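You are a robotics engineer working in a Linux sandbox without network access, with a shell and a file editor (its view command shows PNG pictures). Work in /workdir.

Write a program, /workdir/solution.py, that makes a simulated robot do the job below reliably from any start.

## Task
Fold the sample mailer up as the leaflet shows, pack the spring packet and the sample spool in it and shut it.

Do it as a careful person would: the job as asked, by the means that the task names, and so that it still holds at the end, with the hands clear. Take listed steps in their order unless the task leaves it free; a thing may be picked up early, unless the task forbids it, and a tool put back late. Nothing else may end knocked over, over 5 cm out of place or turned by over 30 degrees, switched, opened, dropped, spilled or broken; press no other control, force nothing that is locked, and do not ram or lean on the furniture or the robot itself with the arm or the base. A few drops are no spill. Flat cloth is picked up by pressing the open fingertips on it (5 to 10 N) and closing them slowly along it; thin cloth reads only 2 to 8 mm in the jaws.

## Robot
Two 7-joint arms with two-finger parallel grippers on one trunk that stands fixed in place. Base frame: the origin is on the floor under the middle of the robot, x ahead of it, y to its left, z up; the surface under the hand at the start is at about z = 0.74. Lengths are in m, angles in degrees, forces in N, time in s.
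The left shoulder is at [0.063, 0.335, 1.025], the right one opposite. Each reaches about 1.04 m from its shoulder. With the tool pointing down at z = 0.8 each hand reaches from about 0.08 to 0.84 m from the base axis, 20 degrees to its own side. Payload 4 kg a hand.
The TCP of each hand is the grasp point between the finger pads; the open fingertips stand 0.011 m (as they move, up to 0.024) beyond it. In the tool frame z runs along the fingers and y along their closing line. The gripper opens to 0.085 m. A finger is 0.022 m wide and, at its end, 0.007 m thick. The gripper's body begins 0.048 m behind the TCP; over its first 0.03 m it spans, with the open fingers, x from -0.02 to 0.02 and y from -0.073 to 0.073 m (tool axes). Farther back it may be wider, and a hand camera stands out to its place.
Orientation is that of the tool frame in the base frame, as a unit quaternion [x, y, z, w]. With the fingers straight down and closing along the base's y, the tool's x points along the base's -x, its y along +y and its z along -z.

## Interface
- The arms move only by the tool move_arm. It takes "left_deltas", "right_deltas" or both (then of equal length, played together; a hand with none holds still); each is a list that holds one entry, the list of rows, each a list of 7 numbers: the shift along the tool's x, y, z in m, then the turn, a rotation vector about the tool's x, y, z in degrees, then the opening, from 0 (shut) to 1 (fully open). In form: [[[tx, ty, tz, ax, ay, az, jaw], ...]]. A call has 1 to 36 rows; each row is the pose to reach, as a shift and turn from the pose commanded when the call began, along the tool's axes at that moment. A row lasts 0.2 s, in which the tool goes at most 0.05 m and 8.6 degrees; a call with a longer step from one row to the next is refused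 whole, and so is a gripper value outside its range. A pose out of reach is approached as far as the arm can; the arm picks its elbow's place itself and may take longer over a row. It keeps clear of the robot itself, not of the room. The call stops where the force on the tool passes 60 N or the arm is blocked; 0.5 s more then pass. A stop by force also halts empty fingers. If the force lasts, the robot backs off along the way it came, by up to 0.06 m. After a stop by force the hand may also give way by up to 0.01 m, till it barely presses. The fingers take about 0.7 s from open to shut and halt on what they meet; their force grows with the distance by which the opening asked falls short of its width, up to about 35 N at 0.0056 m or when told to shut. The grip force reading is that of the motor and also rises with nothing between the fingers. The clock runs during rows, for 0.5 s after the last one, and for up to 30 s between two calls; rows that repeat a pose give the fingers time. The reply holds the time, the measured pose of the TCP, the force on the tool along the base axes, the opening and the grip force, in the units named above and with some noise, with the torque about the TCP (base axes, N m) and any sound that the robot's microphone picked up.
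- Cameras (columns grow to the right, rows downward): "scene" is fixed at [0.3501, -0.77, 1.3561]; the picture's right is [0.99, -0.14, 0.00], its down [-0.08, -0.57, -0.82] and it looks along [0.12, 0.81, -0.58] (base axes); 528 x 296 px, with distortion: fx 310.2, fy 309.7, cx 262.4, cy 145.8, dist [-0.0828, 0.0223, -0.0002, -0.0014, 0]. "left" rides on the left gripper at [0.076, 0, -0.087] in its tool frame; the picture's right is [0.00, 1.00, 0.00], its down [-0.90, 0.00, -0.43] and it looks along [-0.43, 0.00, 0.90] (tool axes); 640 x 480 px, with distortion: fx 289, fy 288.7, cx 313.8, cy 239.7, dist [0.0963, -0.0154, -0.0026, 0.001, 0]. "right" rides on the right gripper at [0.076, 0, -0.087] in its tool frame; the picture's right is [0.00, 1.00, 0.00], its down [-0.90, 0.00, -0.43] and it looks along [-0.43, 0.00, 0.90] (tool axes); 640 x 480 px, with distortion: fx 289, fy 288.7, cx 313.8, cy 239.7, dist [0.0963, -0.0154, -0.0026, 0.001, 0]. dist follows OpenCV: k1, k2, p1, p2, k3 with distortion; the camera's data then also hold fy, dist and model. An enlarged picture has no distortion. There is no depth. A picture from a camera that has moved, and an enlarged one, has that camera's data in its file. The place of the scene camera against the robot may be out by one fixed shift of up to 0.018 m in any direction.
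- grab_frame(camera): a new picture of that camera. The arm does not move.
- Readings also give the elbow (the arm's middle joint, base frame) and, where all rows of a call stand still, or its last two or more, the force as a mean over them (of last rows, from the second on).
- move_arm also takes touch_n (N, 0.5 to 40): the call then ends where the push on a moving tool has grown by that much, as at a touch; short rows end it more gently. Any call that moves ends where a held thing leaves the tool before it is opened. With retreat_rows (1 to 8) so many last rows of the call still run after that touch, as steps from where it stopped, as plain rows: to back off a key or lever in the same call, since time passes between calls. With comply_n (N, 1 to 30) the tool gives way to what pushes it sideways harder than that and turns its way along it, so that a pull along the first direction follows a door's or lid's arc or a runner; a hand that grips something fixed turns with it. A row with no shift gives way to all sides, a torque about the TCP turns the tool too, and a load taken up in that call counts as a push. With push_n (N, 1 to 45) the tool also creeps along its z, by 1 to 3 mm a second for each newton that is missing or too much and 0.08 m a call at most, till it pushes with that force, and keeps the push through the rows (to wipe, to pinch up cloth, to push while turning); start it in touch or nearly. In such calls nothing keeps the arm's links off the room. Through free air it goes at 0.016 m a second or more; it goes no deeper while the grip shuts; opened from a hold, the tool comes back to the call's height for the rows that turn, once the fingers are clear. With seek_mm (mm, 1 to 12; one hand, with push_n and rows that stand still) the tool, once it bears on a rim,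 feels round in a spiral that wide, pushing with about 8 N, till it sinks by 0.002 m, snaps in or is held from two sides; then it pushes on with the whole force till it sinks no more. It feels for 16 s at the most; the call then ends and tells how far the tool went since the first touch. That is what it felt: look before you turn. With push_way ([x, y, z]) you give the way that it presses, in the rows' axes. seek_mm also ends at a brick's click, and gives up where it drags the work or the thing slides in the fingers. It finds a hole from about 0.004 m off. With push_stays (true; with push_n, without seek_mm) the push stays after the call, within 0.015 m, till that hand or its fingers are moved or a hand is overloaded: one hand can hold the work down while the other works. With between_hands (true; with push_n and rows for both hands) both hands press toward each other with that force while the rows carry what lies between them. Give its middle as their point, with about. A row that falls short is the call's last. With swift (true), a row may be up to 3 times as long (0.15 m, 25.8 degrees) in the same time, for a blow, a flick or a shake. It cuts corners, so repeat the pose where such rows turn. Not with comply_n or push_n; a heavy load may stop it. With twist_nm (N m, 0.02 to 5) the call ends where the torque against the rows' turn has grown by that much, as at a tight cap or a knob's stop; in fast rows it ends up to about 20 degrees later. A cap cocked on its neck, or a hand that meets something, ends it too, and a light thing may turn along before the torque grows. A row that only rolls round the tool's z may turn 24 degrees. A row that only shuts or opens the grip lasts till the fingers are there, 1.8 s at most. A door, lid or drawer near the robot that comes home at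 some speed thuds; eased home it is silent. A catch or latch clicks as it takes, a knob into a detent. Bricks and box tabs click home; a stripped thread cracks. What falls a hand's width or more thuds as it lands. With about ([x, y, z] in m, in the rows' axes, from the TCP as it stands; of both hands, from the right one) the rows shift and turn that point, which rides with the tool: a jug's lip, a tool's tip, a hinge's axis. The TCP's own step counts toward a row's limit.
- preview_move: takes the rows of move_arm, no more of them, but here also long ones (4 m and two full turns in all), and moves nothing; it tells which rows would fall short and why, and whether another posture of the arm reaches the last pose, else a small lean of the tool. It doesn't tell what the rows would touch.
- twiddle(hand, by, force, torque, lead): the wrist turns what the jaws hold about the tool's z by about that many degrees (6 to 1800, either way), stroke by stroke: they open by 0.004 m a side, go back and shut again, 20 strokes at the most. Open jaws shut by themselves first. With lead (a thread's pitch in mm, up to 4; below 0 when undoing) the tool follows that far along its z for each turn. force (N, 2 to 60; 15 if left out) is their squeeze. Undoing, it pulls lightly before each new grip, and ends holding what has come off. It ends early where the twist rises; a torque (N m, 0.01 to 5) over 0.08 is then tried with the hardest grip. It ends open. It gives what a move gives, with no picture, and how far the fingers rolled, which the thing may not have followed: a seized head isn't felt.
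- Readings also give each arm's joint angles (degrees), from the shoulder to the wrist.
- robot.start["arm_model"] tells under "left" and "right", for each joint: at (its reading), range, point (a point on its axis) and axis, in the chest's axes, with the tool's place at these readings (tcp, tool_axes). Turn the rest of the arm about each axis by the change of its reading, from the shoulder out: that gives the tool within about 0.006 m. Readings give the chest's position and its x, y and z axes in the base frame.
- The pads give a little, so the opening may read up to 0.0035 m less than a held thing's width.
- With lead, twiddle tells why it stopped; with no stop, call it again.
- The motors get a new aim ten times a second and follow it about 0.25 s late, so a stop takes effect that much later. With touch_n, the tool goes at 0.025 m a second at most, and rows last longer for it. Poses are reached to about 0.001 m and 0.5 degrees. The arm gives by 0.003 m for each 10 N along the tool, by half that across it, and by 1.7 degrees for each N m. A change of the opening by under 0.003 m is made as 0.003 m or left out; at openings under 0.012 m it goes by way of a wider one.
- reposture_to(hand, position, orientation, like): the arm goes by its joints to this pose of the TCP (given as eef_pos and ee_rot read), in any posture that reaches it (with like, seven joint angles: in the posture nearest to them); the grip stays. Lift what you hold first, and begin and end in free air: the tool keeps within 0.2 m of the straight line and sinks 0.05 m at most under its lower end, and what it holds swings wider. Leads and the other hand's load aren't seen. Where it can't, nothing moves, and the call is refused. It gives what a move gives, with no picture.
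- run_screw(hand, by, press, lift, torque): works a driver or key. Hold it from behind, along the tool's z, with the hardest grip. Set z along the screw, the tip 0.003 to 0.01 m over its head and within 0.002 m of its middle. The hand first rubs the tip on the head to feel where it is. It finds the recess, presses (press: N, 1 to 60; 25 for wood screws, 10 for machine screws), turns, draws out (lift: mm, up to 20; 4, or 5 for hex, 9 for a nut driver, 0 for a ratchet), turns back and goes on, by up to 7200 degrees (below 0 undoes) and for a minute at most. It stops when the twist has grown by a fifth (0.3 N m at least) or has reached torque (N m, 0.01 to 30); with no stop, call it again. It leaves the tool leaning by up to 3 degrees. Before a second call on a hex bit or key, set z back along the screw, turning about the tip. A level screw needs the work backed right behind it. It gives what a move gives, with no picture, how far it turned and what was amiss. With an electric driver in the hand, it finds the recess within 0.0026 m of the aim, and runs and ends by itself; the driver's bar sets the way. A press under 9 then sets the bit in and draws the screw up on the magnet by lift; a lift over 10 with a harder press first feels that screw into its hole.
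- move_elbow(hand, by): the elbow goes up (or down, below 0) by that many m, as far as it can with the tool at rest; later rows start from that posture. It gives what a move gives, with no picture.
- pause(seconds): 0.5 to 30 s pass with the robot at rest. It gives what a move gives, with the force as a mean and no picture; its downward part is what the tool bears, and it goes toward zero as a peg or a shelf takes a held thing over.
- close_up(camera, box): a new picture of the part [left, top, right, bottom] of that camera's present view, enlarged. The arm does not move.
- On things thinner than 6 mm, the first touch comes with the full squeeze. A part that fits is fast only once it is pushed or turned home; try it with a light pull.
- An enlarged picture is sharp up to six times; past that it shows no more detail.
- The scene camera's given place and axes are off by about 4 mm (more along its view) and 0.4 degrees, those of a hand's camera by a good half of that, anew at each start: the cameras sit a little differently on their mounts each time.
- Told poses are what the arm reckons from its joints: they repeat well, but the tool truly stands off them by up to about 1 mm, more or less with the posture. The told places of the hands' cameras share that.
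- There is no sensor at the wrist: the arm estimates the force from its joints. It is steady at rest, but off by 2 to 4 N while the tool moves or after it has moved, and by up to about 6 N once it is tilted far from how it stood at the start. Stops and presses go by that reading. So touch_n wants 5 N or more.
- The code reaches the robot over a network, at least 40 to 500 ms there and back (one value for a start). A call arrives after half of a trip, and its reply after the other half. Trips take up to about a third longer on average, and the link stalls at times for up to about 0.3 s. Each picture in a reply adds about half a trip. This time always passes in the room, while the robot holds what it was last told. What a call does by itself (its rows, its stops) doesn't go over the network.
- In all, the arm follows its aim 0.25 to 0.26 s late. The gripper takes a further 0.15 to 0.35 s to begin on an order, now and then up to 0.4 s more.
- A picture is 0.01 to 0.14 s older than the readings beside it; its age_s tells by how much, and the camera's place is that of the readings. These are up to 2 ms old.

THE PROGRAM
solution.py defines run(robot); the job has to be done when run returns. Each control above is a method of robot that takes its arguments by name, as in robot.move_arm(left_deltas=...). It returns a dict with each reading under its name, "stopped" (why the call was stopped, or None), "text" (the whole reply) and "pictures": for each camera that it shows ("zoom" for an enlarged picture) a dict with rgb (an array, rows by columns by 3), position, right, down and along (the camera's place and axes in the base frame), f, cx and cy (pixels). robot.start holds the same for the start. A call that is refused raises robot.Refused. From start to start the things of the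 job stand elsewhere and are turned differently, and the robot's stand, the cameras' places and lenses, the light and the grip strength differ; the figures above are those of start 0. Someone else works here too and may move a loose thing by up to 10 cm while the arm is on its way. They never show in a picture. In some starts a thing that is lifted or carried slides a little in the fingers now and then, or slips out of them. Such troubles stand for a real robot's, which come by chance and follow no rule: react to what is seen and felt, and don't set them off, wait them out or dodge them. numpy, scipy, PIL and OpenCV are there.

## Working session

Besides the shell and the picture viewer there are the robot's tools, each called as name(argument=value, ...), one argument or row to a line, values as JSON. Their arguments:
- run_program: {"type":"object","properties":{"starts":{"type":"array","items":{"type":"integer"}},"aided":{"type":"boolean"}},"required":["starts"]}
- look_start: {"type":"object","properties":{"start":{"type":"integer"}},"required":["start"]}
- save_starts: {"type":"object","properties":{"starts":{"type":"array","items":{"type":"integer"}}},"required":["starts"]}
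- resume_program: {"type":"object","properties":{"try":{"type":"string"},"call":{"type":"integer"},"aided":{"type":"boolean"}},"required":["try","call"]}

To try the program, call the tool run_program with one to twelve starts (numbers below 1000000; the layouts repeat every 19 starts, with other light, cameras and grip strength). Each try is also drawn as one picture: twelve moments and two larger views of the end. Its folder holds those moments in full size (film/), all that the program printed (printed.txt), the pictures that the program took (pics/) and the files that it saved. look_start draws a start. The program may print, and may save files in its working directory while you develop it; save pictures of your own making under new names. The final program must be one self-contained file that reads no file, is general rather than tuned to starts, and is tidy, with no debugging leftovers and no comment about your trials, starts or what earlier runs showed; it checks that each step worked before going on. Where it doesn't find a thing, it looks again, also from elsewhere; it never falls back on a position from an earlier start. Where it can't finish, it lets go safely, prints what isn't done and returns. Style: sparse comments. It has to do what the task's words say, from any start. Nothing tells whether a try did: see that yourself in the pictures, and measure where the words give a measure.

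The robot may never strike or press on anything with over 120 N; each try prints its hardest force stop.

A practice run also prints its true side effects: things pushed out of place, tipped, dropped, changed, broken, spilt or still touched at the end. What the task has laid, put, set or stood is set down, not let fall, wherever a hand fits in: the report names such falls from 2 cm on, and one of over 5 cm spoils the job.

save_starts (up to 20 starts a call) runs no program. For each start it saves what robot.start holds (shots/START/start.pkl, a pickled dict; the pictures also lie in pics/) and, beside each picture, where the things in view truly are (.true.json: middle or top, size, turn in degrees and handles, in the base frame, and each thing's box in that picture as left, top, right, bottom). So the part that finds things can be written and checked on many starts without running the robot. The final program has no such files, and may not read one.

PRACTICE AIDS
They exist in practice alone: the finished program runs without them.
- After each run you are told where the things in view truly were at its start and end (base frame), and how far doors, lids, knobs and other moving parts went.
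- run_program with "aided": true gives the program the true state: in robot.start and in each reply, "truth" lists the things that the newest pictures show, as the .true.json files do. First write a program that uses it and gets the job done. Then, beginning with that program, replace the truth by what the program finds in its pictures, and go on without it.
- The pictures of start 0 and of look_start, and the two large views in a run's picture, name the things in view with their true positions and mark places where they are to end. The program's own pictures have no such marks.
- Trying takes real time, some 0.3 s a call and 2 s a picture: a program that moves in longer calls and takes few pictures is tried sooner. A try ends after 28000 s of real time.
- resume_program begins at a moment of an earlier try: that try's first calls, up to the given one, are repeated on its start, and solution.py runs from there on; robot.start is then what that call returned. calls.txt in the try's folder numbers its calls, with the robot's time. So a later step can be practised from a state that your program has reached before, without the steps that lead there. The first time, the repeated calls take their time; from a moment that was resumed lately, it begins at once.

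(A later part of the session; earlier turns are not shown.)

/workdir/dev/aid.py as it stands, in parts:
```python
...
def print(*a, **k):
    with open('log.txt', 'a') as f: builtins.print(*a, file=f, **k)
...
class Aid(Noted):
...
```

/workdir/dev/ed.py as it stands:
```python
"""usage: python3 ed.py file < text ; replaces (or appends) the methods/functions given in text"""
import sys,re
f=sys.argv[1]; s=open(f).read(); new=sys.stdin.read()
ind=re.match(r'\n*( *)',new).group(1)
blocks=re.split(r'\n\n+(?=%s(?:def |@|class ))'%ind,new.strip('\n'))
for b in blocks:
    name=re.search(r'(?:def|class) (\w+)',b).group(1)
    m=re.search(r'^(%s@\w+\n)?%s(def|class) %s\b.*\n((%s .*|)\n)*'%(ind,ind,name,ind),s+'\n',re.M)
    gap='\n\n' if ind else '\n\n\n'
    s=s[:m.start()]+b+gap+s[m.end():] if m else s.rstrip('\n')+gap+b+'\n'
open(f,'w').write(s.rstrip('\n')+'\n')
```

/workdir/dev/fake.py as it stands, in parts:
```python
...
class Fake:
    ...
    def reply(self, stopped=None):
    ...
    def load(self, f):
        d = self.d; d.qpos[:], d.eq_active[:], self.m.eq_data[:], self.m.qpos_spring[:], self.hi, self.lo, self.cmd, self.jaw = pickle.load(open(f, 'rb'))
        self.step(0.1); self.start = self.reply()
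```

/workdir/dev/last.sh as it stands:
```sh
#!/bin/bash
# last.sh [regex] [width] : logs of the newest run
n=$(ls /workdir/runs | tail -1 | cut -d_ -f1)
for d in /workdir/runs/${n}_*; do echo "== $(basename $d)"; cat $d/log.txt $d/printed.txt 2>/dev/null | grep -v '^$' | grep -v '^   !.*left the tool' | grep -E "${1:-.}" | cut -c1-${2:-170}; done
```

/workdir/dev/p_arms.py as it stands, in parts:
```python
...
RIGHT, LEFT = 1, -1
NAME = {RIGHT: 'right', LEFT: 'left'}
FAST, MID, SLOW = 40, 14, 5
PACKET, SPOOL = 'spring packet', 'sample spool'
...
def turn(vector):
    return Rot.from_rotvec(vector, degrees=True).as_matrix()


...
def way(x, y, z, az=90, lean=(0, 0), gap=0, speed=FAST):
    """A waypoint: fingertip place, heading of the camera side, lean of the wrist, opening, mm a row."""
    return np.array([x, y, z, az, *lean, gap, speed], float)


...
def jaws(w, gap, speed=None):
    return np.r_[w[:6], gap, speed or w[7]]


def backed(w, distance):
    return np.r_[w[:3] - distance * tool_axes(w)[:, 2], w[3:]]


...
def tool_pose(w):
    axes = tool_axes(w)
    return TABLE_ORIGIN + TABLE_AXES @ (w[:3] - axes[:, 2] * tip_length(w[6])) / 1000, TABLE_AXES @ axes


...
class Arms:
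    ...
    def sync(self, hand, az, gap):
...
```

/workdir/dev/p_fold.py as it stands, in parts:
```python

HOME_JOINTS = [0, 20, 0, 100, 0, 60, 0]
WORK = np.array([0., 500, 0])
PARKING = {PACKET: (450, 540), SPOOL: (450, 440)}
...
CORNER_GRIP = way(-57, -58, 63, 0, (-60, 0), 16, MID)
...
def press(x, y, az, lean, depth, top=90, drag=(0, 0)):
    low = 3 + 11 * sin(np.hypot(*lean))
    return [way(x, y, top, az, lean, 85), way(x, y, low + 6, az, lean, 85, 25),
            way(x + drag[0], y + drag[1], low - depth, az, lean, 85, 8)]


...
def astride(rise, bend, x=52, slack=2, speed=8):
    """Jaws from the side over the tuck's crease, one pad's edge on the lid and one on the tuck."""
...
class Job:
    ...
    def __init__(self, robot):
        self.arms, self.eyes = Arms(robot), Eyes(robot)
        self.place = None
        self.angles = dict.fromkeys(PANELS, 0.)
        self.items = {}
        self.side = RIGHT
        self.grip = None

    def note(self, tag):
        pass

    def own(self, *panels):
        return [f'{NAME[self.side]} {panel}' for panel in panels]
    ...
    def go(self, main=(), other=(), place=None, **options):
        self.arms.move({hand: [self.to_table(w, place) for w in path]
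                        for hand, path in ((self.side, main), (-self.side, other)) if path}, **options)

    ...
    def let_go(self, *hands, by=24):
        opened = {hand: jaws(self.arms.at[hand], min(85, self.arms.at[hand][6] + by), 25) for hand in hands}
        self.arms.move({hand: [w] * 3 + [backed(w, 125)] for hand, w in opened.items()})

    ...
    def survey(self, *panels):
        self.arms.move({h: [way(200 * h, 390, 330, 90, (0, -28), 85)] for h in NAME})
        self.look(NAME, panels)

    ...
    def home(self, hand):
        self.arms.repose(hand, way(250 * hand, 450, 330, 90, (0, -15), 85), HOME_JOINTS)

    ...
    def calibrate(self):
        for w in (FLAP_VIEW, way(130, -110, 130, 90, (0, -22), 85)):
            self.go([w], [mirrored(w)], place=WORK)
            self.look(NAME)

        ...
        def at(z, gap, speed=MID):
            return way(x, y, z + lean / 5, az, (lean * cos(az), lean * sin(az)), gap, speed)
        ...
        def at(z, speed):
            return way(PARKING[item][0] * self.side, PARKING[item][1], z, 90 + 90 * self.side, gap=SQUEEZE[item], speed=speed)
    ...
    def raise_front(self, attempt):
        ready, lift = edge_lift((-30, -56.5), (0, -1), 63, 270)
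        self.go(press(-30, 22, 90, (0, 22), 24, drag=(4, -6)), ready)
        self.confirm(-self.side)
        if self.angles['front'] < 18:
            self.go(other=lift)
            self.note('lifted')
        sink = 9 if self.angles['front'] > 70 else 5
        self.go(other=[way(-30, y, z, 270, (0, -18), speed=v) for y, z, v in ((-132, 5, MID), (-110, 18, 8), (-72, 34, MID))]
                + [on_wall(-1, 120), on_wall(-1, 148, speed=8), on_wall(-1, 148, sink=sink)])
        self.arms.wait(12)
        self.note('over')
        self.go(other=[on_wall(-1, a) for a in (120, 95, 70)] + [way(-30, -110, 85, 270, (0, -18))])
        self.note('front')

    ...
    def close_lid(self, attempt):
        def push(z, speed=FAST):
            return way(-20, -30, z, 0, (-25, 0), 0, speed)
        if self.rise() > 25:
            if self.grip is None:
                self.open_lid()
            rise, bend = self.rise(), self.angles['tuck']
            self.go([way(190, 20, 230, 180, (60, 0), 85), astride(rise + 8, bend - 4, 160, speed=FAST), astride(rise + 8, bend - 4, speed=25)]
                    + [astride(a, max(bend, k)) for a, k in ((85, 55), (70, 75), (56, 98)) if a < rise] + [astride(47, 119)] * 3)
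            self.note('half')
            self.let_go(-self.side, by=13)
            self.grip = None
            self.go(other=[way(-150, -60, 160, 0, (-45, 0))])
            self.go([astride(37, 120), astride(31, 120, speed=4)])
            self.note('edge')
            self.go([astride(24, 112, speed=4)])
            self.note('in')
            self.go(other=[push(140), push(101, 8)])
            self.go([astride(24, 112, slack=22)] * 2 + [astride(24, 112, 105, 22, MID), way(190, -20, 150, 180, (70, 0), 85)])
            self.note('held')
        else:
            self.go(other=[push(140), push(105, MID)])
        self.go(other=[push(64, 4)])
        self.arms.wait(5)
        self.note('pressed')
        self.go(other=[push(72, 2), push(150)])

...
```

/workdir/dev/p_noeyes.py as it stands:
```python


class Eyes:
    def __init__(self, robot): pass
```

run_program(
  starts=[19,22,23,26,29,33],
  aided=true,
)

```text
start 19: the program ran to its end; ended at 597 s after 208 calls; force stops 1, the hardest at 60 N; side effects: none; picture: runs/042_start19/film.png
truly, at the start (base frame, m): sample mailer middle [0.497, 0.06, 0.741], turned 152.0 degrees; spring packet middle [0.429, -0.32, 0.749], turned 64.0 degrees; sample mailer inside top [0.495, 0.056, 0.743], turned 152.0 degrees; sample spool middle [0.4, 0.337, 0.749], turned -89.0 degrees; sample mailer right front ear middle [0.435, 0.19, 0.741], turned to -0.0 degrees (shut 90.0, open 0.0); sample mailer front wall middle [0.538, 0.138, 0.741], turned to 0.0 degrees (shut 90.0, open 0.0); sample mailer lid middle [0.416, -0.095, 0.741], turned to -0.0 degrees (shut 90.0, open 0.0); sample mailer tuck flap middle [0.378, -0.168, 0.741], turned to -0.0 degrees (shut 90.0, open 0.0);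 sample mailer left lid wing middle [0.509, -0.144, 0.741], turned to 0.0 degrees (shut 90.0, open 0.0); sample mailer right outer wall middle [0.386, 0.118, 0.741], turned to -0.0 degrees (shut 90.0, open 0.0); sample mailer right wall top middle [0.355, 0.134, 0.741], turned to 0.0 degrees (shut 90.0, open 0.0); sample mailer back wall middle [0.456, -0.018, 0.741], turned to -0.0 degrees (shut 90.0, open 0.0); sample mailer left back ear middle [0.559, -0.07, 0.741], turned to 0.0 degrees (shut 90.0, open 0.0); sample mailer right inner wall middle [0.325, 0.15, 0.741], turned to 0.0 degrees (shut 90.0, open 0.0); sample mailer right lid wing middle [0.323, -0.046, 0.741], turned to 0.0 degrees (shut 90.0, open 0.0); sample mailer left front ear middle [0.639, 0.084, 0.741], turned to -0.0 degrees (shut 90.0, open 0.0)
truly, at the end (base frame, m): sample mailer right wall top middle [0.507, -0.092, 0.805], turned to 89.4 degrees (shut 90.0, open 0.0); sample mailer left wall top middle [0.504, 0.088, 0.805], turned to 89.7 degrees (shut 90.0, open 0.0); sample mailer right outer wall middle [0.507, -0.096, 0.773], turned to 89.6 degrees (shut 90.0, open 0.0); sample mailer left outer wall middle [0.504, 0.091, 0.773], turned to 89.6 degrees (shut 90.0, open 0.0); sample mailer right lid wing middle [0.508, -0.083, 0.779], turned to 94.2 degrees (shut 90.0, open 0.0); sample mailer right inner wall middle [0.507, -0.089, 0.774], turned to 89.9 degrees (shut 90.0, open 0.0); sample mailer left inner wall middle [0.505, 0.084, 0.774], turned to 89.6 degrees (shut 90.0, open 0.0); sample mailer left lid wing middle [0.506, 0.075, 0.779], turned to 101.2 degrees (shut 90.0, open 0.0); sample mailer lid middle [0.506, -0.002, 0.802], turned to 91.5 degrees (shut 90.0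, open 0.0); sample mailer front wall middle [0.449, -0.003, 0.773], turned to 89.4 degrees (shut 90.0, open 0.0); sample mailer tuck flap middle [0.452, -0.003, 0.772], turned to 88.1 degrees (shut 90.0, open 0.0); sample mailer back wall middle [0.562, -0.002, 0.773], turned to 90.9 degrees (shut 90.0, open 0.0); leaflet middle [0.864, -0.02, 0.873], turned -90.0 degrees
truly, parts that move: sample mailer right front ear turns from 90 (shut) to 0 (open) degrees: -0 at the start, -28.1 to 168.6 on the way, 89.5 at the end; sample mailer front wall turns from 90 (shut) to 0 (open) degrees: 0 at the start, 0 to 147.1 on the way, 89.4 at the end; sample mailer lid turns from 90 (shut) to 0 (open) degrees: -0 at the start, -1.2 to 91.5 on the way, 91.5 at the end; sample mailer tuck flap turns from 90 (shut) to 0 (open) degrees: -0 at the start, -0 to 115.2 on the way, 88.1 at the end; sample mailer left lid wing turns from 90 (shut) to 0 (open) degrees: 0 at the start, -0.4 to 172 on the way, 101.2 at the end; sample mailer right outer wall turns from 90 (shut) to 0 (open) degrees: -0 at the start, -0 to 90.4 on the way, 89.6 at the end; sample mailer right wall top turns from 90 (shut) to 0 (open) degrees: 0 at the start, 0 to 99.2 on the way, 89.4 at the end; sample mailer back wall turns from 90 (shut) to 0 (open) degrees: -0 at the start, -0 to 148.8 on the way, 90.9 at the end

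start 22: the program ran to its end; ended at 578 s after 191 calls; force stops 0; side effects: none; picture: runs/042_start22/film.png
truly, at the start (base frame, m): sample mailer middle [0.478, -0.118, 0.741], turned -81.0 degrees; spring packet middle [0.577, -0.458, 0.749], turned 23.0 degrees; sample mailer inside top [0.482, -0.117, 0.743], turned -81.0 degrees; sample spool middle [0.6, 0.24, 0.749], turned -131.0 degrees; sample mailer left inner wall middle [0.448, 0.074, 0.741], turned to 0.0 degrees (shut 90.0, open 0.0); sample mailer left wall top middle [0.453, 0.04, 0.741], turned to 0.0 degrees (shut 90.0, open 0.0); sample mailer left outer wall middle [0.458, 0.006, 0.741], turned to -0.0 degrees (shut 90.0, open 0.0); sample mailer right inner wall middle [0.508, -0.309, 0.741], turned to 0.0 degrees (shut 90.0, open 0.0); sample mailer right wall top middle [0.502, -0.276, 0.741], turned to 0.0 degrees (shut 90.0, open 0.0); sample mailer left back ear middle [0.546, 0.009, 0.741], turned to 0.0 degrees (shut 90.0, open 0.0); sample mailer left front ear middle [0.374, -0.017, 0.741], turned to -0.0 degrees (shut 90.0, open 0.0); sample mailer right outer wall middle [0.497, -0.241, 0.741], turned to -0.0 degrees (shut 90.0, open 0.0); sample mailer right front ear middle [0.41, -0.245, 0.741], turned to -0.0 degrees (shut 90.0, open 0.0); sample mailer right back ear middle [0.581, -0.218, 0.741], turned to 0.0 degrees (shut 90.0, open 0.0); sample mailer left lid wing middle [0.634, 0.013, 0.741], turned to 0.0 degrees (shut 90.0, open 0.0); sample mailer back wall middle [0.565, -0.104, 0.741], turned to -0.0 degrees (shut 90.0, open 0.0)
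truly, at the end (base frame, m): sample mailer right wall top middle [0.506, -0.093, 0.805], turned to 87.2 degrees (shut 90.0, open 0.0); sample mailer left wall top middle [0.504, 0.088, 0.805], turned to 88.4 degrees (shut 90.0, open 0.0); sample mailer right outer wall middle [0.506, -0.096, 0.773], turned to 89.6 degrees (shut 90.0, open 0.0); sample mailer left outer wall middle [0.504, 0.091, 0.773], turned to 89.6 degrees (shut 90.0, open 0.0); sample mailer right inner wall middle [0.506, -0.089, 0.774], turned to 92.2 degrees (shut 90.0, open 0.0); sample mailer right lid wing middle [0.507, -0.08, 0.779], turned to 101.3 degrees (shut 90.0, open 0.0); sample mailer left inner wall middle [0.504, 0.084, 0.774], turned to 90.9 degrees (shut 90.0, open 0.0); sample mailer left lid wing middle [0.505, 0.075, 0.779], turned to 101.3 degrees (shut 90.0, open 0.0); sample mailer lid middle [0.505, -0.003, 0.802], turned to 91.4 degrees (shut 90.0, open 0.0); sample mailer front wall middle [0.448, -0.003, 0.773], turned to 89.4 degrees (shut 90.0, open 0.0); sample mailer tuck flap middle [0.451, -0.003, 0.772], turned to 88.2 degrees (shut 90.0, open 0.0); sample mailer back wall middle [0.561, -0.002, 0.773], turned to 91.0 degrees (shut 90.0, open 0.0); leaflet middle [0.884, -0.067, 0.873], turned -78.0 degrees
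truly, parts that move: sample mailer left inner wall turns from 90 (shut) to 0 (open) degrees: 0 at the start, 0 to 105 on the way, 90.9 at the end; sample mailer left wall top turns from 90 (shut) to 0 (open) degrees: 0 at the start, -0.1 to 99.1 on the way, 88.4 at the end; sample mailer left outer wall turns from 90 (shut) to 0 (open) degrees: -0 at the start, -0.6 to 90.4 on the way, 89.6 at the end; sample mailer right inner wall turns from 90 (shut) to 0 (open) degrees: 0 at the start, 0 to 102.4 on the way, 92.2 at the end; sample mailer right wall top turns from 90 (shut) to 0 (open) degrees: 0 at the start, -0.2 to 99.4 on the way, 87.2 at the end; sample mailer left back ear turns from 90 (shut) to 0 (open) degrees: 0 at the start, -27.8 to 159.8 on the way, 89.5 at the end; sample mailer left front ear turns from 90 (shut) to 0 (open) degrees: -0 at the start, -33.9 to 166.5 on the way, 89.5 at the end; sample mailer right outer wall turns from 90 (shut) to 0 (open) degrees: -0 at the start, -0 to 90.4 on the way, 89.6 at the end

start 23: the program ran to its end; ended at 541 s after 196 calls; force stops 0; side effects: none; picture: runs/042_start23/film.png
truly, at the start (base frame, m): sample mailer middle [0.505, 0.03, 0.741], turned -40.0 degrees; spring packet middle [0.452, -0.325, 0.749], turned -122.0 degrees; sample mailer inside top [0.508, 0.033, 0.743], turned -40.0 degrees; sample spool middle [0.467, 0.268, 0.749], turned -47.0 degrees; sample mailer left lid wing middle [0.536, 0.232, 0.741], turned to 0.0 degrees (shut 90.0, open 0.0); sample mailer left back ear middle [0.472, 0.17, 0.741], turned to 0.0 degrees (shut 90.0, open 0.0); sample mailer lid middle [0.616, 0.165, 0.741], turned to -0.0 degrees (shut 90.0, open 0.0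); sample mailer back wall middle [0.561, 0.098, 0.741], turned to -0.0 degrees (shut 90.0, open 0.0); sample mailer left outer wall middle [0.409, 0.11, 0.741], turned to -0.0 degrees (shut 90.0, open 0.0); sample mailer left wall top middle [0.382, 0.132, 0.741], turned to 0.0 degrees (shut 90.0, open 0.0); sample mailer left inner wall middle [0.356, 0.154, 0.741], turned to 0.0 degrees (shut 90.0, open 0.0); sample mailer tuck flap middle [0.669, 0.228, 0.741], turned to -0.0 degrees (shut 90.0, open 0.0); sample mailer right front ear middle [0.539, -0.11, 0.741], turned to -0.0 degrees (shut 90.0, open 0.0); sample mailer left front ear middle [0.361, 0.037, 0.741], turned to -0.0 degrees (shut 90.0, open 0.0); sample mailer right lid wing middle [0.698, 0.098, 0.741], turned to 0.0 degrees (shut 90.0, open 0.0); sample mailer front wall middle [0.449, -0.038, 0.741], turned to 0.0 degrees (shut 90.0, open 0.0)
truly, at the end (base frame, m): sample mailer right wall top middle [0.506, -0.09, 0.805], turned to 88.4 degrees (shut 90.0, open 0.0); sample mailer left wall top middle [0.503, 0.09, 0.805], turned to 88.5 degrees (shut 90.0, open 0.0); sample mailer right outer wall middle [0.506, -0.094, 0.773], turned to 89.6 degrees (shut 90.0, open 0.0); sample mailer left outer wall middle [0.502, 0.093, 0.773], turned to 89.6 degrees (shut 90.0, open 0.0); sample mailer right inner wall middle [0.505, -0.087, 0.774], turned to 91.0 degrees (shut 90.0, open 0.0); sample mailer right lid wing middle [0.506, -0.078, 0.779], turned to 101.0 degrees (shut 90.0, open 0.0); sample mailer left inner wall middle [0.503, 0.086, 0.774], turned to 90.8 degrees (shut 90.0, open 0.0); sample mailer left lid wing middle [0.504, 0.077, 0.779], turned to 101.1 degrees (shut 90.0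, open 0.0); sample mailer lid middle [0.505, 0.0, 0.802], turned to 91.5 degrees (shut 90.0, open 0.0); sample mailer front wall middle [0.447, -0.001, 0.773], turned to 89.4 degrees (shut 90.0, open 0.0); sample mailer tuck flap middle [0.45, -0.001, 0.772], turned to 88.1 degrees (shut 90.0, open 0.0); sample mailer back wall middle [0.56, 0.001, 0.773], turned to 90.9 degrees (shut 90.0, open 0.0); leaflet middle [0.89, -0.109, 0.873], turned -90.0 degrees
truly, parts that move: sample mailer left lid wing turns from 90 (shut) to 0 (open) degrees: 0 at the start, -0.4 to 172 on the way, 101.1 at the end; sample mailer left back ear turns from 90 (shut) to 0 (open) degrees: 0 at the start, -36.1 to 161.1 on the way, 89.5 at the end; sample mailer lid turns from 90 (shut) to 0 (open) degrees: -0 at the start, -1.2 to 91.5 on the way, 91.5 at the end; sample mailer back wall turns from 90 (shut) to 0 (open) degrees: -0 at the start, -0 to 150 on the way, 90.9 at the end; sample mailer left outer wall turns from 90 (shut) to 0 (open) degrees: -0 at the start, -0.6 to 90.4 on the way, 89.6 at the end; sample mailer left wall top turns from 90 (shut) to 0 (open) degrees: 0 at the start, 0 to 99 on the way, 88.5 at the end; sample mailer left inner wall turns from 90 (shut) to 0 (open) degrees: 0 at the start, 0 to 104.4 on the way, 90.8 at the end; sample mailer tuck flap turns from 90 (shut) to 0 (open) degrees: -0 at the start, -0 to 115.3 on the way, 88.1 at the end

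start 26: the program ran to its end; ended at 556 s after 196 calls; force stops 0; side effects: none; picture: runs/042_start26/film.png
truly, at the start (base frame, m): sample mailer middle [0.414, 0.038, 0.741], turned -64.0 degrees; spring packet middle [0.317, -0.26, 0.749], turned -143.0 degrees; sample mailer inside top [0.418, 0.04, 0.743], turned -64.0 degrees; sample spool middle [0.594, 0.263, 0.749], turned 148.0 degrees; sample mailer right inner wall middle [0.499, -0.137, 0.741], turned to 0.0 degrees (shut 90.0, open 0.0); sample mailer right wall top middle [0.484, -0.106, 0.741], turned to 0.0 degrees (shut 90.0, open 0.0); sample mailer right outer wall middle [0.468, -0.075, 0.741], turned to -0.0 degrees (shut 90.0, open 0.0); sample mailer right front ear middle [0.386, -0.103, 0.741], turned to -0.0 degrees (shut 90.0, open 0.0); sample mailer left lid wing middle [0.525, 0.209, 0.741], turned to 0.0 degrees (shut 90.0, open 0.0); sample mailer left back ear middle [0.442, 0.179, 0.741], turned to 0.0 degrees (shut 90.0, open 0.0); sample mailer right back ear middle [0.542, -0.028, 0.741], turned to 0.0 degrees (shut 90.0, open 0.0); sample mailer left wall top middle [0.344, 0.182, 0.741], turned to 0.0 degrees (shut 90.0, open 0.0); sample mailer left inner wall middle [0.329, 0.213, 0.741], turned to 0.0 degrees (shut 90.0, open 0.0); sample mailer left outer wall middle [0.359, 0.15, 0.741], turned to -0.0 degrees (shut 90.0, open 0.0); sample mailer lid middle [0.571, 0.114, 0.741], turned to -0.0 degrees (shut 90.0, open 0.0); sample mailer back wall middle [0.493, 0.076, 0.741], turned to -0.0 degrees (shut 90.0, open 0.0)
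truly, at the end (base frame, m): sample mailer right wall top middle [0.508, -0.091, 0.805], turned to 89.8 degrees (shut 90.0, open 0.0); sample mailer left wall top middle [0.504, 0.089, 0.805], turned to 88.6 degrees (shut 90.0, open 0.0); sample mailer left outer wall middle [0.504, 0.092, 0.773], turned to 89.6 degrees (shut 90.0, open 0.0); sample mailer right outer wall middle [0.508, -0.095, 0.773], turned to 89.6 degrees (shut 90.0, open 0.0); sample mailer left lid wing middle [0.506, 0.079, 0.779], turned to 94.3 degrees (shut 90.0, open 0.0); sample mailer left inner wall middle [0.504, 0.085, 0.774], turned to 90.8 degrees (shut 90.0, open 0.0); sample mailer right lid wing middle [0.509, -0.081, 0.779], turned to 95.1 degrees (shut 90.0, open 0.0); sample mailer right inner wall middle [0.508, -0.088, 0.774], turned to 89.6 degrees (shut 90.0, open 0.0); sample mailer lid middle [0.507, -0.001, 0.802], turned to 91.5 degrees (shut 90.0, open 0.0); sample mailer front wall middle [0.449, -0.002, 0.773], turned to 89.4 degrees (shut 90.0, open 0.0); sample mailer tuck flap middle [0.452, -0.002, 0.772], turned to 88.1 degrees (shut 90.0, open 0.0); sample mailer back wall middle [0.562, 0.0, 0.773], turned to 90.9 degrees (shut 90.0, open 0.0); leaflet middle [0.815, -0.139, 0.873], turned -96.0 degrees
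truly, parts that move: sample mailer right inner wall turns from 90 (shut) to 0 (open) degrees: 0 at the start, 0 to 104.2 on the way, 89.6 at the end; sample mailer right wall top turns from 90 (shut) to 0 (open) degrees: 0 at the start, -0.2 to 99.3 on the way, 89.8 at the end; sample mailer right outer wall turns from 90 (shut) to 0 (open) degrees: -0 at the start, -0 to 90.4 on the way, 89.6 at the end; sample mailer right front ear turns from 90 (shut) to 0 (open) degrees: -0 at the start, -33 to 161.3 on the way, 89.5 at the end; sample mailer left lid wing turns from 90 (shut) to 0 (open) degrees: 0 at the start, -0.8 to 172 on the way, 94.3 at the end; sample mailer left back ear turns from 90 (shut) to 0 (open) degrees: 0 at the start, -33.8 to 161.4 on the way, 89.5 at the end; sample mailer right back ear turns from 90 (shut) to 0 (open) degrees: 0 at the start, -33.8 to 170.4 on the way, 89.5 at the end; sample mailer left wall top turns from 90 (shut) to 0 (open) degrees: 0 at the start, 0 to 98.8 on the way, 88.6 at the end

start 29: the program ran to its end; ended at 512 s after 196 calls; force stops 0; side effects: none; picture: runs/042_start29/film.png
truly, at the start (base frame, m): sample mailer middle [0.541, -0.078, 0.741], turned 5.0 degrees; spring packet middle [0.475, -0.301, 0.749], turned 180.0 degrees; sample mailer inside top [0.541, -0.074, 0.743], turned 5.0 degrees; sample spool middle [0.587, 0.301, 0.749], turned 80.0 degrees; sample mailer lid middle [0.525, 0.096, 0.741], turned to -0.0 degrees (shut 90.0, open 0.0); sample mailer tuck flap middle [0.517, 0.178, 0.741], turned to -0.0 degrees (shut 90.0, open 0.0); sample mailer right lid wing middle [0.63, 0.106, 0.741], turned to 0.0 degrees (shut 90.0, open 0.0); sample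 mailer left lid wing middle [0.42, 0.086, 0.741], turned to 0.0 degrees (shut 90.0, open 0.0); sample mailer back wall middle [0.533, 0.01, 0.741], turned to -0.0 degrees (shut 90.0, open 0.0); sample mailer right back ear middle [0.647, 0.019, 0.741], turned to 0.0 degrees (shut 90.0, open 0.0); sample mailer left back ear middle [0.419, -0.003, 0.741], turned to 0.0 degrees (shut 90.0, open 0.0); sample mailer right outer wall middle [0.665, -0.067, 0.741], turned to -0.0 degrees (shut 90.0, open 0.0); sample mailer left outer wall middle [0.416, -0.09, 0.741], turned to -0.0 degrees (shut 90.0, open 0.0); sample mailer left front ear middle [0.434, -0.175, 0.741], turned to -0.0 degrees (shut 90.0, open 0.0); sample mailer right wall top middle [0.7, -0.064, 0.741], turned to 0.0 degrees (shut 90.0, open 0.0); sample mailer left wall top middle [0.382, -0.093, 0.741], turned to 0.0 degrees (shut 90.0, open 0.0)
truly, at the end (base frame, m): sample mailer right wall top middle [0.506, -0.091, 0.805], turned to 88.8 degrees (shut 90.0, open 0.0); sample mailer left wall top middle [0.501, 0.09, 0.805], turned to 88.5 degrees (shut 90.0, open 0.0); sample mailer left outer wall middle [0.501, 0.093, 0.773], turned to 89.6 degrees (shut 90.0, open 0.0); sample mailer right outer wall middle [0.506, -0.094, 0.773], turned to 89.6 degrees (shut 90.0, open 0.0); sample mailer right lid wing middle [0.506, -0.081, 0.779], turned to 92.8 degrees (shut 90.0, open 0.0); sample mailer left lid wing middle [0.503, 0.08, 0.779], turned to 93.1 degrees (shut 90.0, open 0.0); sample mailer right inner wall middle [0.505, -0.087, 0.774], turned to 90.5 degrees (shut 90.0, open 0.0); sample mailer left inner wall middle [0.502, 0.086, 0.774], turned to 90.8 degrees (shut 90.0, open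 0.0); sample mailer lid middle [0.504, -0.001, 0.802], turned to 91.5 degrees (shut 90.0, open 0.0); sample mailer front wall middle [0.447, -0.002, 0.773], turned to 89.4 degrees (shut 90.0, open 0.0); sample mailer tuck flap middle [0.45, -0.002, 0.772], turned to 88.1 degrees (shut 90.0, open 0.0); sample mailer back wall middle [0.559, 0.001, 0.773], turned to 91.0 degrees (shut 90.0, open 0.0)
truly, parts that move: sample mailer lid turns from 90 (shut) to 0 (open) degrees: -0 at the start, -1.3 to 91.5 on the way, 91.5 at the end; sample mailer tuck flap turns from 90 (shut) to 0 (open) degrees: -0 at the start, -0 to 118.7 on the way, 88.1 at the end; sample mailer right lid wing turns from 90 (shut) to 0 (open) degrees: 0 at the start, -1.5 to 172 on the way, 92.8 at the end; sample mailer left lid wing turns from 90 (shut) to 0 (open) degrees: 0 at the start, -0.5 to 172 on the way, 93.1 at the end; sample mailer back wall turns from 90 (shut) to 0 (open) degrees: -0 at the start, -0 to 148.1 on the way, 91 at the end; sample mailer right back ear turns from 90 (shut) to 0 (open) degrees: 0 at the start, -27.8 to 163.7 on the way, 89.5 at the end; sample mailer left back ear turns from 90 (shut) to 0 (open) degrees: 0 at the start, -27.8 to 161.4 on the way, 89.5 at the end; sample mailer right outer wall turns from 90 (shut) to 0 (open) degrees: -0 at the start, -0 to 90.4 on the way, 89.6 at the end

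start 33: the program ran to its end; ended at 376 s after 137 calls; force stops 0; side effects: sm box right side is still touched; sm box right inner is still touched; picture: runs/042_start33/film.png
truly, at the start (base frame, m): sample mailer middle [0.425, -0.017, 0.741], turned -141.0 degrees; spring packet middle [0.355, -0.345, 0.749], turned -41.0 degrees; sample mailer inside top [0.428, -0.02, 0.743], turned -141.0 degrees; sample spool middle [0.527, 0.179, 0.749], turned -70.0 degrees; sample mailer left front ear middle [0.46, 0.123, 0.741], turned to -0.0 degrees (shut 90.0, open 0.0); sample mailer left inner wall middle [0.576, 0.105, 0.741], turned to 0.0 degrees (shut 90.0, open 0.0); sample mailer left wall top middle [0.55, 0.083, 0.741], turned to 0.0 degrees (shut 90.0, open 0.0); sample mailer left outer wall middle [0.523, 0.062, 0.741], turned to -0.0 degrees (shut 90.0, open 0.0); sample mailer front wall middle [0.37, 0.051, 0.741], turned to 0.0 degrees (shut 90.0, open 0.0); sample mailer right lid wing middle [0.454, -0.219, 0.741], turned to 0.0 degrees (shut 90.0, open 0.0); sample mailer left back ear middle [0.569, -0.012, 0.741], turned to 0.0 degrees (shut 90.0, open 0.0); sample mailer tuck flap middle [0.587, -0.217, 0.741], turned to -0.0 degrees (shut 90.0, open 0.0); sample mailer lid middle [0.535, -0.153, 0.741], turned to -0.0 degrees (shut 90.0, open 0.0); sample mailer right back ear middle [0.391, -0.157, 0.741], turned to 0.0 degrees (shut 90.0, open 0.0); sample mailer back wall middle [0.481, -0.086, 0.741], turned to -0.0 degrees (shut 90.0, open 0.0); sample mailer left lid wing middle [0.617, -0.087, 0.741], turned to 0.0 degrees (shut 90.0, open 0.0)
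truly, at the end (base frame, m): sample mailer middle [0.499, 0.0, 0.742], turned -90.0 degrees; spring packet middle [0.541, -0.45, 0.749], turned -90.0 degrees; sample mailer inside top [0.503, 0.0, 0.743], turned -90.0 degrees; sample mailer right outer wall middle [0.499, -0.093, 0.774], turned to 90.0 degrees (shut 90.0, open 0.0); sample mailer right inner wall middle [0.499, -0.087, 0.774], turned to 90.6 degrees (shut 90.0, open 0.0); sample mailer right front ear middle [0.467, -0.09, 0.773], turned to 89.5 degrees (shut 90.0, open 0.0); sample mailer right wall top middle [0.499, -0.09, 0.805], turned to 89.9 degrees (shut 90.0, open 0.0); sample mailer right back ear middle [0.532, -0.09, 0.773], turned to 89.5 degrees (shut 90.0, open 0.0); sample mailer front wall middle [0.442, 0.0, 0.773], turned to 88.0 degrees (shut 90.0, open 0.0); sample mailer back wall middle [0.557, 0.0, 0.774], turned to 88.2 degrees (shut 90.0, open 0.0); sample mailer right lid wing middle [0.559, -0.105, 0.86], turned to 0.5 degrees (shut 90.0, open 0.0); sample mailer lid middle [0.559, 0.0, 0.86], turned to 0.1 degrees (shut 90.0, open 0.0); sample mailer left lid wing middle [0.559, 0.105, 0.86], turned to 0.2 degrees (shut 90.0, open 0.0); sample mailer left inner wall middle [0.499, 0.194, 0.743], turned to 0.2 degrees (shut 90.0, open 0.0); sample mailer left front ear middle [0.436, 0.115, 0.771], turned to -12.6 degrees (shut 90.0, open 0.0); sample mailer tuck flap middle [0.543, 0.0, 0.937], turned to 38.3 degrees (shut 90.0, open 0.0)
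truly, parts that move: sample mailer left front ear turns from 90 (shut) to 0 (open) degrees: -0 at the start, -27.3 to -0 on the way, -12.6 at the end; sample mailer left inner wall turns from 90 (shut) to 0 (open) degrees: 0 at the start, 0 to 0.2 on the way, 0.2 at the end; sample mailer left wall top turns from 90 (shut) to 0 (open) degrees: 0 at the start, -0.2 to 0.3 on the way, 0.3 at the end; sample mailer left outer wall turns from 90 (shut) to 0 (open) degrees: -0 at the start, -0 to 1.4 on the way, 0.6 at the end; sample mailer front wall turns from 90 (shut) to 0 (open) degrees: 0 at the start, 0 to 146.2 on the way, 88 at the end; sample mailer right lid wing turns from 90 (shut) to 0 (open) degrees: 0 at the start, 0 to 0.6 on the way, 0.5 at the end; sample mailer left back ear turns from 90 (shut) to 0 (open) degrees: 0 at the start, -33.6 to 0.1 on the way, -14.6 at the end; sample mailer tuck flap turns from 90 (shut) to 0 (open) degrees: -0 at the start, -0 to 89.9 on the way, 38.3 at the end
```

```bash
cd /workdir/dev; ./last.sh 'UPSET|FAILED|stopped|reach|^edge|^half|thud' 150; echo; grep -E 'rock|seat|heard|let go|down' ../runs/042_start33/log.txt | cut -c1-200;  grep -B2 -A3 'UPSET' ../runs/042_start19/log.txt | cut -c1-160
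```

```text
== 042_start19
UPSET item moved t=43  off [-0.   0.1  0. ]  FL -1 -1 1 FR -2 -2 2 g 80.4 84.8
   ! 110.1 stopped in row 9 (right hand): the force on the tool passed its limit at 60 N (the readings are from after the stop); the commanded pose is
UPSET stopped in row 9 (right hand): the force on the tool passed its limit at 60 N (the readings are from after the stop); the commanded pose is now 
half t=568 L=42 K=115 off [ 0.2 -0.2 -0.1]  FL 1 0 0 FR 0 -4 4 g 2.8 51.2
edge t=575 B=91 L=61 K=108 off [1.1 6.3 0.8]  FL 0 1 0 FR 2 0 2 g 0.0 50.8
== 042_start22
half t=547 L=40 K=115 off [ 0.4 -0.2 -0.2]  FL 1 0 0 FR -1 0 4 g 2.7 52.5
edge t=556 B=91 L=60 K=111 off [1.6 6.3 0.4]  FL -1 -1 0 FR -1 0 1 g 0.0 49.5
== 042_start23
half t=514 L=40 K=113 off [ 1.3  0.1 -0.4]  FL 5 4 2 FR -3 1 2 g 2.9 54.0
edge t=520 B=91 L=57 K=115 off [0.9 3.1 0.1]  FL 2 4 1 FR -1 2 3 g 0.0 50.0
== 042_start26
half t=528 L=40 K=120 off [ 0.5 -0.7 -0.4]  FL -1 -2 0 FR 1 -2 7 g 2.7 49.6
edge t=535 B=91 L=57 K=119 off [0.1 1.4 0. ]  FL 0 -2 1 FR 1 -1 4 g 0.0 49.6
== 042_start29
half t=486 F=90 L=40 K=118 off [ 0.2 -0.4 -0.1]  FL 0 0 2 FR 2 -3 3 g 2.7 48.8
edge t=492 B=91 L=57 K=117 off [0.1 1.4 0. ]  FL -1 -1 2 FR 2 -3 3 g 0.0 49.1
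== 042_start33
UPSET item moved t=44  off [0. 0. 0.]  FL 0 0 1 FR 0 0 -1 g 80.4 85.0
   ! 131.6 left hand out of reach, approached as far as the arm can: row 9 (row 9: the arm would meet the other arm; short by 0.009 m and 0.0 degrees)
   ! 336.1 left hand out of reach, approached as far as the arm can: row 4 (row 4: joint 1, 6 at its end (1 is at the shoulder); short by 0.005 m and 
   ! 340.0 left hand out of reach, approached as far as the arm can: row 2 (row 2: joint 1, 6, 7 at its end (1 is at the shoulder); short by 0.009 m a
   ! 341.5 left hand out of reach, approached as far as the arm can: row 1 (row 1: joint 1, 7 at its end (1 is at the shoulder); short by 0.029 m and 
   ! 345.4 left hand out of reach, approached as far as the arm can: row 4 (row 4: joint 1, 6 at its end (1 is at the shoulder); short by 0.005 m and 
   ! 350.1 left hand out of reach, approached as far as the arm can: row 2 (row 2: joint 1, 6, 7 at its end (1 is at the shoulder); short by 0.009 m a
   ! 351.8 left hand out of reach, approached as far as the arm can: row 1 (row 1: joint 1, 7 at its end (1 is at the shoulder); short by 0.029 m and 
   ! 356.7 left hand out of reach, approached as far as the arm can: row 4 (row 4: joint 1, 6 at its end (1 is at the shoulder); short by 0.005 m and 
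   ! 360.6 left hand out of reach, approached as far as the arm can: row 2 (row 2: joint 1, 6, 7 at its end (1 is at the shoulder); short by 0.009 m a
   ! 362.1 left hand out of reach, approached as far as the arm can: row 1 (row 1: joint 1, 6, 7 at its end (1 is at the shoulder); short by 0.029 m a
   ! 366.2 left hand out of reach, approached as far as the arm can: row 5 (row 5: joint 1, 6 at its end (1 is at the shoulder); short by 0.036 m and 
   ! 370.9 left hand out of reach, approached as far as the arm can: row 2 (row 2: joint 1, 6, 7 at its end (1 is at the shoulder); short by 0.009 m a
   ! 373.2 left hand out of reach, approached as far as the arm can: row 1 (row 1: joint 1, 7 at its end (1 is at the shoulder); short by 0.029 m and 
FAILED the ears did not fold in

down t=294 rI=58 off [ 0.1 -0.2 -0.2]  FL 0 -1 2 FR 1 -3 2 g 2.9 33.6
rock t=299 rT=79 rI=101 off [ 0.3 -1.7 -0.6]  FL -1 -3 1 FR 1 1 1 g 2.9 9.1
   ! 307.0 heard: click, click
seat t=309 B=88 rO=90 rT=90 rI=90 off [-0.1 -0.2 -0.1] tilt 1 FL -1 0 0 FR 0 -1 0 g 2.9 11.3
let go t=312  off [-0.1 -0.2 -0.1] tilt 1 FL -1 -1 0 FR -1 0 -2 g 2.9 27.1
picked t=29  off [-0.   0.1  0. ]  FL 0 1 -1 FR 1 0 1 g 85.0 40.8
UPSET item moved t=43  off [-0.   0.1  0. ]  FL -1 -1 1 FR -2 -2 2 g 80.4 84.8
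picked t=55  off [-0.   0.1  0. ]  FL -1 0 0 FR -2 1 0 g 51.6 84.8
turned t=82  off [0.4 0.4 0.4]  FL -1 -1 1 FR -2 0 1 g 0.0 0.0
   ! 110.1 stopped in row 9 (right hand): the force on the tool passed its limit at 60 N (the readings are from after the stop); the commanded pose is now the m
UPSET stopped in row 9 (right hand): the force on the tool passed its limit at 60 N (the readings are from after the stop); the commanded pose is now the measur
lifted t=127 F=25 off [ 0.  -0.1 -0. ]  FL -1 0 2 FR 16 -7 47 g 0.0 85.0
over t=144 F=147 lfe=-28 rfe=-28 off [-0.5  0.4  0.1]  FL -8 -2 9 FR 15 -6 47 g 0.0 85.0
front t=146 F=88 lfe=-13 rfe=-13 off [-0.6  0.4  0.1]  FL 0 1 1 FR 16 -7 47 g 0.0 85.0
```

```bash
cd /workdir/dev; python3 - <<'E'
import pickle,glob,numpy as np
def rows(s):
    out=[]
    for f in sorted(glob.glob(f'../runs/042_start{s}/look_*.pkl')):
        d=pickle.load(open(f,'rb')); r=d['reply']
        out.append((f[-6:-4],d['kind'],round(r['time']),d['side'],np.round(r['left_joint angles']).astype(int).tolist(),np.round(r['right_joint angles']).astype(int).tolist()))
    return out
for r in rows(33)[:32]: print(*r)
for s in (19,22,23,26,29):
    R=rows(s); print(s)
    for r in R:
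        if r[1]=='survey_sides' or (r[1]=='survey_across' and R[R.index(r)+1][1]=='view'): print(*r)
E
python3 - <<'E'
import pickle
s=pickle.load(open('/workdir/shots/1/start.pkl','rb'))
m=s['arm_model']['left']; print([j['range'] for j in (m['joints'] if 'joints' in m else m)])
E
```

```text
01 survey 20 1 [5, -12, -24, 116, 11, 50, -35] [-4, -13, -30, 116, 8, 50, -31]
02 seek 23 1 [5, -12, -23, 116, 11, 50, -35] [-10, 12, -4, 129, 1, 38, 66]
03 confirm_item 27 1 [5, -12, -23, 116, 11, 50, -35] [-15, 29, -16, 133, 23, 20, 118]
04 seek 38 1 [5, -12, -23, 116, 11, 50, -35] [-18, 34, -2, 92, 1, 53, 76]
05 seek 42 1 [0, 35, -24, 94, 17, 54, 29] [-18, 34, -2, 93, 1, 53, 76]
06 confirm_item 44 -1 [5, 45, -20, 96, 21, 43, 25] [-18, 34, -2, 92, 1, 53, 76]
07 seek 48 -1 [0, 35, -25, 95, 17, 54, 29] [-18, 26, -2, 80, 1, 73, 76]
08 confirm_item 50 -1 [-3, 47, -21, 90, 21, 47, 33] [-18, 26, -2, 80, 1, 73, 76]
09 seek 62 -1 [-43, 27, -30, 110, 18, 48, 63] [-18, 26, -2, 80, 1, 73, 76]
10 survey 65 -1 [-36, -20, -49, 116, -11, 50, -10] [-15, -14, -38, 116, 3, 49, -26]
11 confirm 70 1 [-130, -55, -129, 98, -52, 54, -17] [8, 37, -27, 129, 45, 23, -34]
12 survey_across 83 1 [-108, -37, -96, 88, -37, 88, -78] [22, 16, -7, 90, 2, 73, -119]
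13 calibrate 90 1 [-173, -43, -137, 105, -67, 97, 156] [-53, 53, -59, 105, -16, 48, 107]
14 calibrate 95 1 [-85, -65, -74, 129, -75, 68, 39] [79, 20, 45, 132, -1, 16, -37]
15 survey_across 100 1 [-109, -52, -76, 88, -52, 102, -64] [74, 27, 71, 92, -26, 80, -90]
16 confirm 105 1 [-119, -76, -94, 108, -78, 83, -46] [49, 50, 31, 103, -72, 45, -61]
17 survey_across 136 1 [-108, -53, -75, 89, -52, 103, -63] [66, 21, 55, 91, -18, 77, -98]
18 confirm 144 1 [-106, -75, -105, 101, -103, 85, -62] [35, 41, 36, 120, -45, 33, -56]
19 survey_across 172 1 [-108, -52, -76, 88, -51, 102, -64] [58, 19, 43, 91, -13, 76, -103]
20 confirm 178 1 [-138, -78, -113, 46, -65, 90, 0] [13, 17, 28, 108, -35, 68, 30]
21 survey_across 215 1 [-108, -51, -77, 88, -51, 101, -64] [36, 16, 13, 90, -4, 74, -113]
22 view 235 1 [-118, -59, -111, 115, -88, 77, -40] [-34, 39, -25, 106, -44, 61, 132]
23 view 257 1 [-118, -59, -111, 115, -88, 76, -41] [-45, 44, -42, 106, -33, 54, 122]
24 view 272 1 [-118, -59, -111, 115, -88, 76, -40] [-57, 62, -72, 105, 3, 47, 89]
25 view 316 1 [-118, -59, -111, 115, -88, 76, -40] [-60, 71, -70, 104, -5, 48, 101]
26 view 334 -1 [-172, -44, -135, 105, -68, 98, 156] [5, 51, -42, 100, 52, 46, 106]
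27 view 343 -1 [-165, -50, -122, 106, -72, 107, 159] [5, 51, -42, 100, 52, 46, 106]
28 view 354 -1 [-164, -50, -122, 105, -72, 108, 158] [5, 51, -42, 100, 52, 46, 106]
29 view 364 -1 [-166, -48, -124, 105, -71, 105, 158] [5, 51, -42, 100, 52, 46, 106]
30 view 375 -1 [-164, -50, -122, 105, -72, 107, 159] [5, 51, -42, 100, 52, 46, 106]
19
23 survey_across 230 1 [42, 17, 21, 90, -6, 74, -110] [10, 18, -22, 90, 6, 73, -123]
32 survey_sides 440 -1 [-60, 71, -70, 104, -6, 48, 102] [-62, 82, -82, 105, 15, 48, 83]
36 survey_sides 466 1 [-60, 71, -70, 104, -6, 48, 102] [-62, 80, -80, 104, 12, 48, 86]
40 survey_sides 496 -1 [-60, 71, -70, 104, -6, 48, 102] [-62, 80, -80, 104, 12, 48, 86]
46 survey_sides 596 1 [-60, 71, -70, 105, -6, 47, 103] [-62, 82, -83, 104, 15, 48, 83]
22
17 survey_across 201 -1 [13, 17, -18, 90, 5, 74, -122] [24, 16, -3, 90, 1, 74, -118]
26 survey_sides 410 1 [-61, 74, -74, 104, 0, 48, 96] [-62, 78, -78, 104, 8, 48, 89]
30 survey_sides 440 1 [-61, 74, -74, 104, 0, 48, 96] [-62, 77, -77, 104, 6, 47, 91]
34 survey_sides 469 -1 [-61, 74, -74, 104, 0, 48, 96] [-61, 77, -77, 104, 6, 47, 91]
40 survey_sides 577 1 [-61, 73, -73, 105, -1, 47, 97] [-62, 82, -83, 104, 15, 49, 82]
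23
19 survey_across 193 -1 [41, 16, 19, 91, -5, 74, -111] [26, 16, -1, 90, 0, 74, -117]
28 survey_sides 389 1 [-60, 71, -69, 104, -6, 48, 103] [-61, 74, -74, 104, 0, 48, 97]
32 survey_sides 414 1 [-60, 70, -70, 104, -6, 48, 103] [-60, 73, -72, 104, -2, 48, 98]
36 survey_sides 440 -1 [-60, 72, -71, 104, -5, 48, 101] [-60, 73, -72, 104, -2, 48, 98]
42 survey_sides 540 1 [-60, 71, -69, 104, -7, 48, 103] [-62, 81, -82, 105, 14, 48, 83]
26
19 survey_across 202 -1 [24, 16, -4, 90, 1, 74, -118] [5, 19, -30, 90, 10, 74, -127]
28 survey_sides 409 1 [-60, 72, -71, 104, -4, 47, 101] [-62, 95, -98, 104, 37, 56, 62]
32 survey_sides 435 1 [-60, 72, -71, 104, -4, 47, 101] [-62, 92, -94, 104, 32, 53, 66]
36 survey_sides 463 -1 [-60, 72, -72, 105, -3, 47, 100] [-62, 92, -94, 104, 32, 53, 66]
42 survey_sides 555 1 [-60, 71, -70, 104, -5, 47, 102] [-62, 83, -85, 104, 19, 49, 79]
29
19 survey_across 188 -1 [7, 19, -28, 89, 9, 74, -125] [34, 16, 10, 90, -3, 74, -113]
28 survey_sides 375 1 [-62, 92, -94, 104, 32, 54, 66] [-60, 72, -72, 104, -4, 48, 100]
32 survey_sides 398 1 [-62, 92, -94, 104, 32, 54, 66] [-60, 72, -71, 104, -4, 48, 101]
36 survey_sides 424 -1 [-62, 89, -91, 104, 28, 52, 70] [-60, 72, -71, 104, -4, 48, 101]
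42 survey_sides 512 1 [-62, 89, -91, 105, 27, 52, 71] [-62, 81, -82, 105, 14, 48, 83]Traceback (most recent call last):
  File "<stdin>", line 3, in <module>
TypeError: string indices must be integers, not 'str'
```

```bash
cd /workdir/dev; python3 - <<'E'
s=open('p_fold.py').read()
s=s.replace("way(200 * h, 390, 330, 90, (0, -28), 85)","way(130 * h, 480, 320, 90, (0, -17))")
s=s.replace("self.arms.repose(hand, way(250 * hand, 450, 330, 90, (0, -15), 85), HOME_JOINTS)","self.arms.repose(hand, way(220 * hand, 520, 300, 90, (0, -15), 85))")
s=s.replace("HOME_JOINTS = [0, 20, 0, 100, 0, 60, 0]\n","")
s=s.replace("way(130, -110, 130, 90, (0, -22), 85)","way(130, -70, 140, 90, (0, -10), 85)")
s=s.replace("""            self.let_go(-self.side, by=13)
            self.grip = None
            self.go(other=[way(-150, -60, 160, 0, (-45, 0))])
            self.go([astride(37, 120), astride(31, 120, speed=4)])
            self.note('edge')
            self.go([astride(24, 112, speed=4)])
""","""            self.grip = None
            self.go([astride(47, 119)] * 6 + [astride(37, 122), astride(31, 122, speed=4)],
                    [CORNER_GRIP] * 4 + [backed(jaws(CORNER_GRIP, 16, 25), 100)])
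            self.note('edge')
            self.go([astride(24, 112, speed=4)], [way(-150, -60, 160, 0, (-45, 0))])
""")
s=s.replace("""            way(x + drag[0], y + drag[1], low - depth, az, lean, 85, 8)]""","""            way(x + drag[0], y + drag[1], low - depth, az, lean, 85, SLOW)]""")
s=s.replace("press(-30, 22, 90, (0, 22), 24,","press(-30, 22, 90, (0, 22), 22.5,")
open('p_fold.py','w').write(s)
s=open('p_arms.py').read()
s=s.replace("FAST, MID, SLOW =","HOME_JOINTS = [0, 20, 0, 100, 0, 60, 0]\nFAST, MID, SLOW =")
open('p_arms.py','w').write(s)
E
python3 ed.py p_arms.py <<'E'
    def repose(self, hand, w):
        position, axes = tool_pose(w)
        self.reply = self.robot.reposture_to(hand=NAME[hand], position=position.tolist(),
                                             orientation=Rot.from_matrix(axes).as_quat().tolist(), like=HOME_JOINTS)
        self.sync(hand, w[3], self.at[hand][6])

    def unwind(self, hand):
        """An upper arm that has tipped over backward leaves the shoulder no room to turn."""
        if self.reply[NAME[hand] + '_joint angles'][1] < 0:
            self.repose(hand, self.at[hand])
E
cat > e15.py <<'E'


def run(robot):
    S = Aid(robot); A = S.arms
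    A.sync(LEFT, 180, 85); A.sync(RIGHT, 0, 85)
    print(A.reply['left_joint angles'], A.at[LEFT])
    try: A.unwind(LEFT)
    except robot.Refused as e: print('refused', e)
    print(A.reply['time'], A.reply['left_joint angles'], A.at[LEFT], A.reply['text'][:300])
    S.place = np.array([-45., 435, -90])
    for f in (S.survey, S.survey_across, S.calibrate, S.survey_across):
        f(); print(A.reply['time'], A.reply['left_joint angles'], A.reply['right_joint angles'])
E
grep -E ' (8[0-9])\.[0-9] s' ../runs/042_start33/calls.txt; cat p_arms.py p_model.py p_noeyes.py p_fold.py aid.py e15.py > ../solution.py
```

```text
39 80.2 s move_arm
40 83.0 s move_arm
41 83.2 s grab_frame
42 83.6 s grab_frame
43 89.8 s move_arm
```

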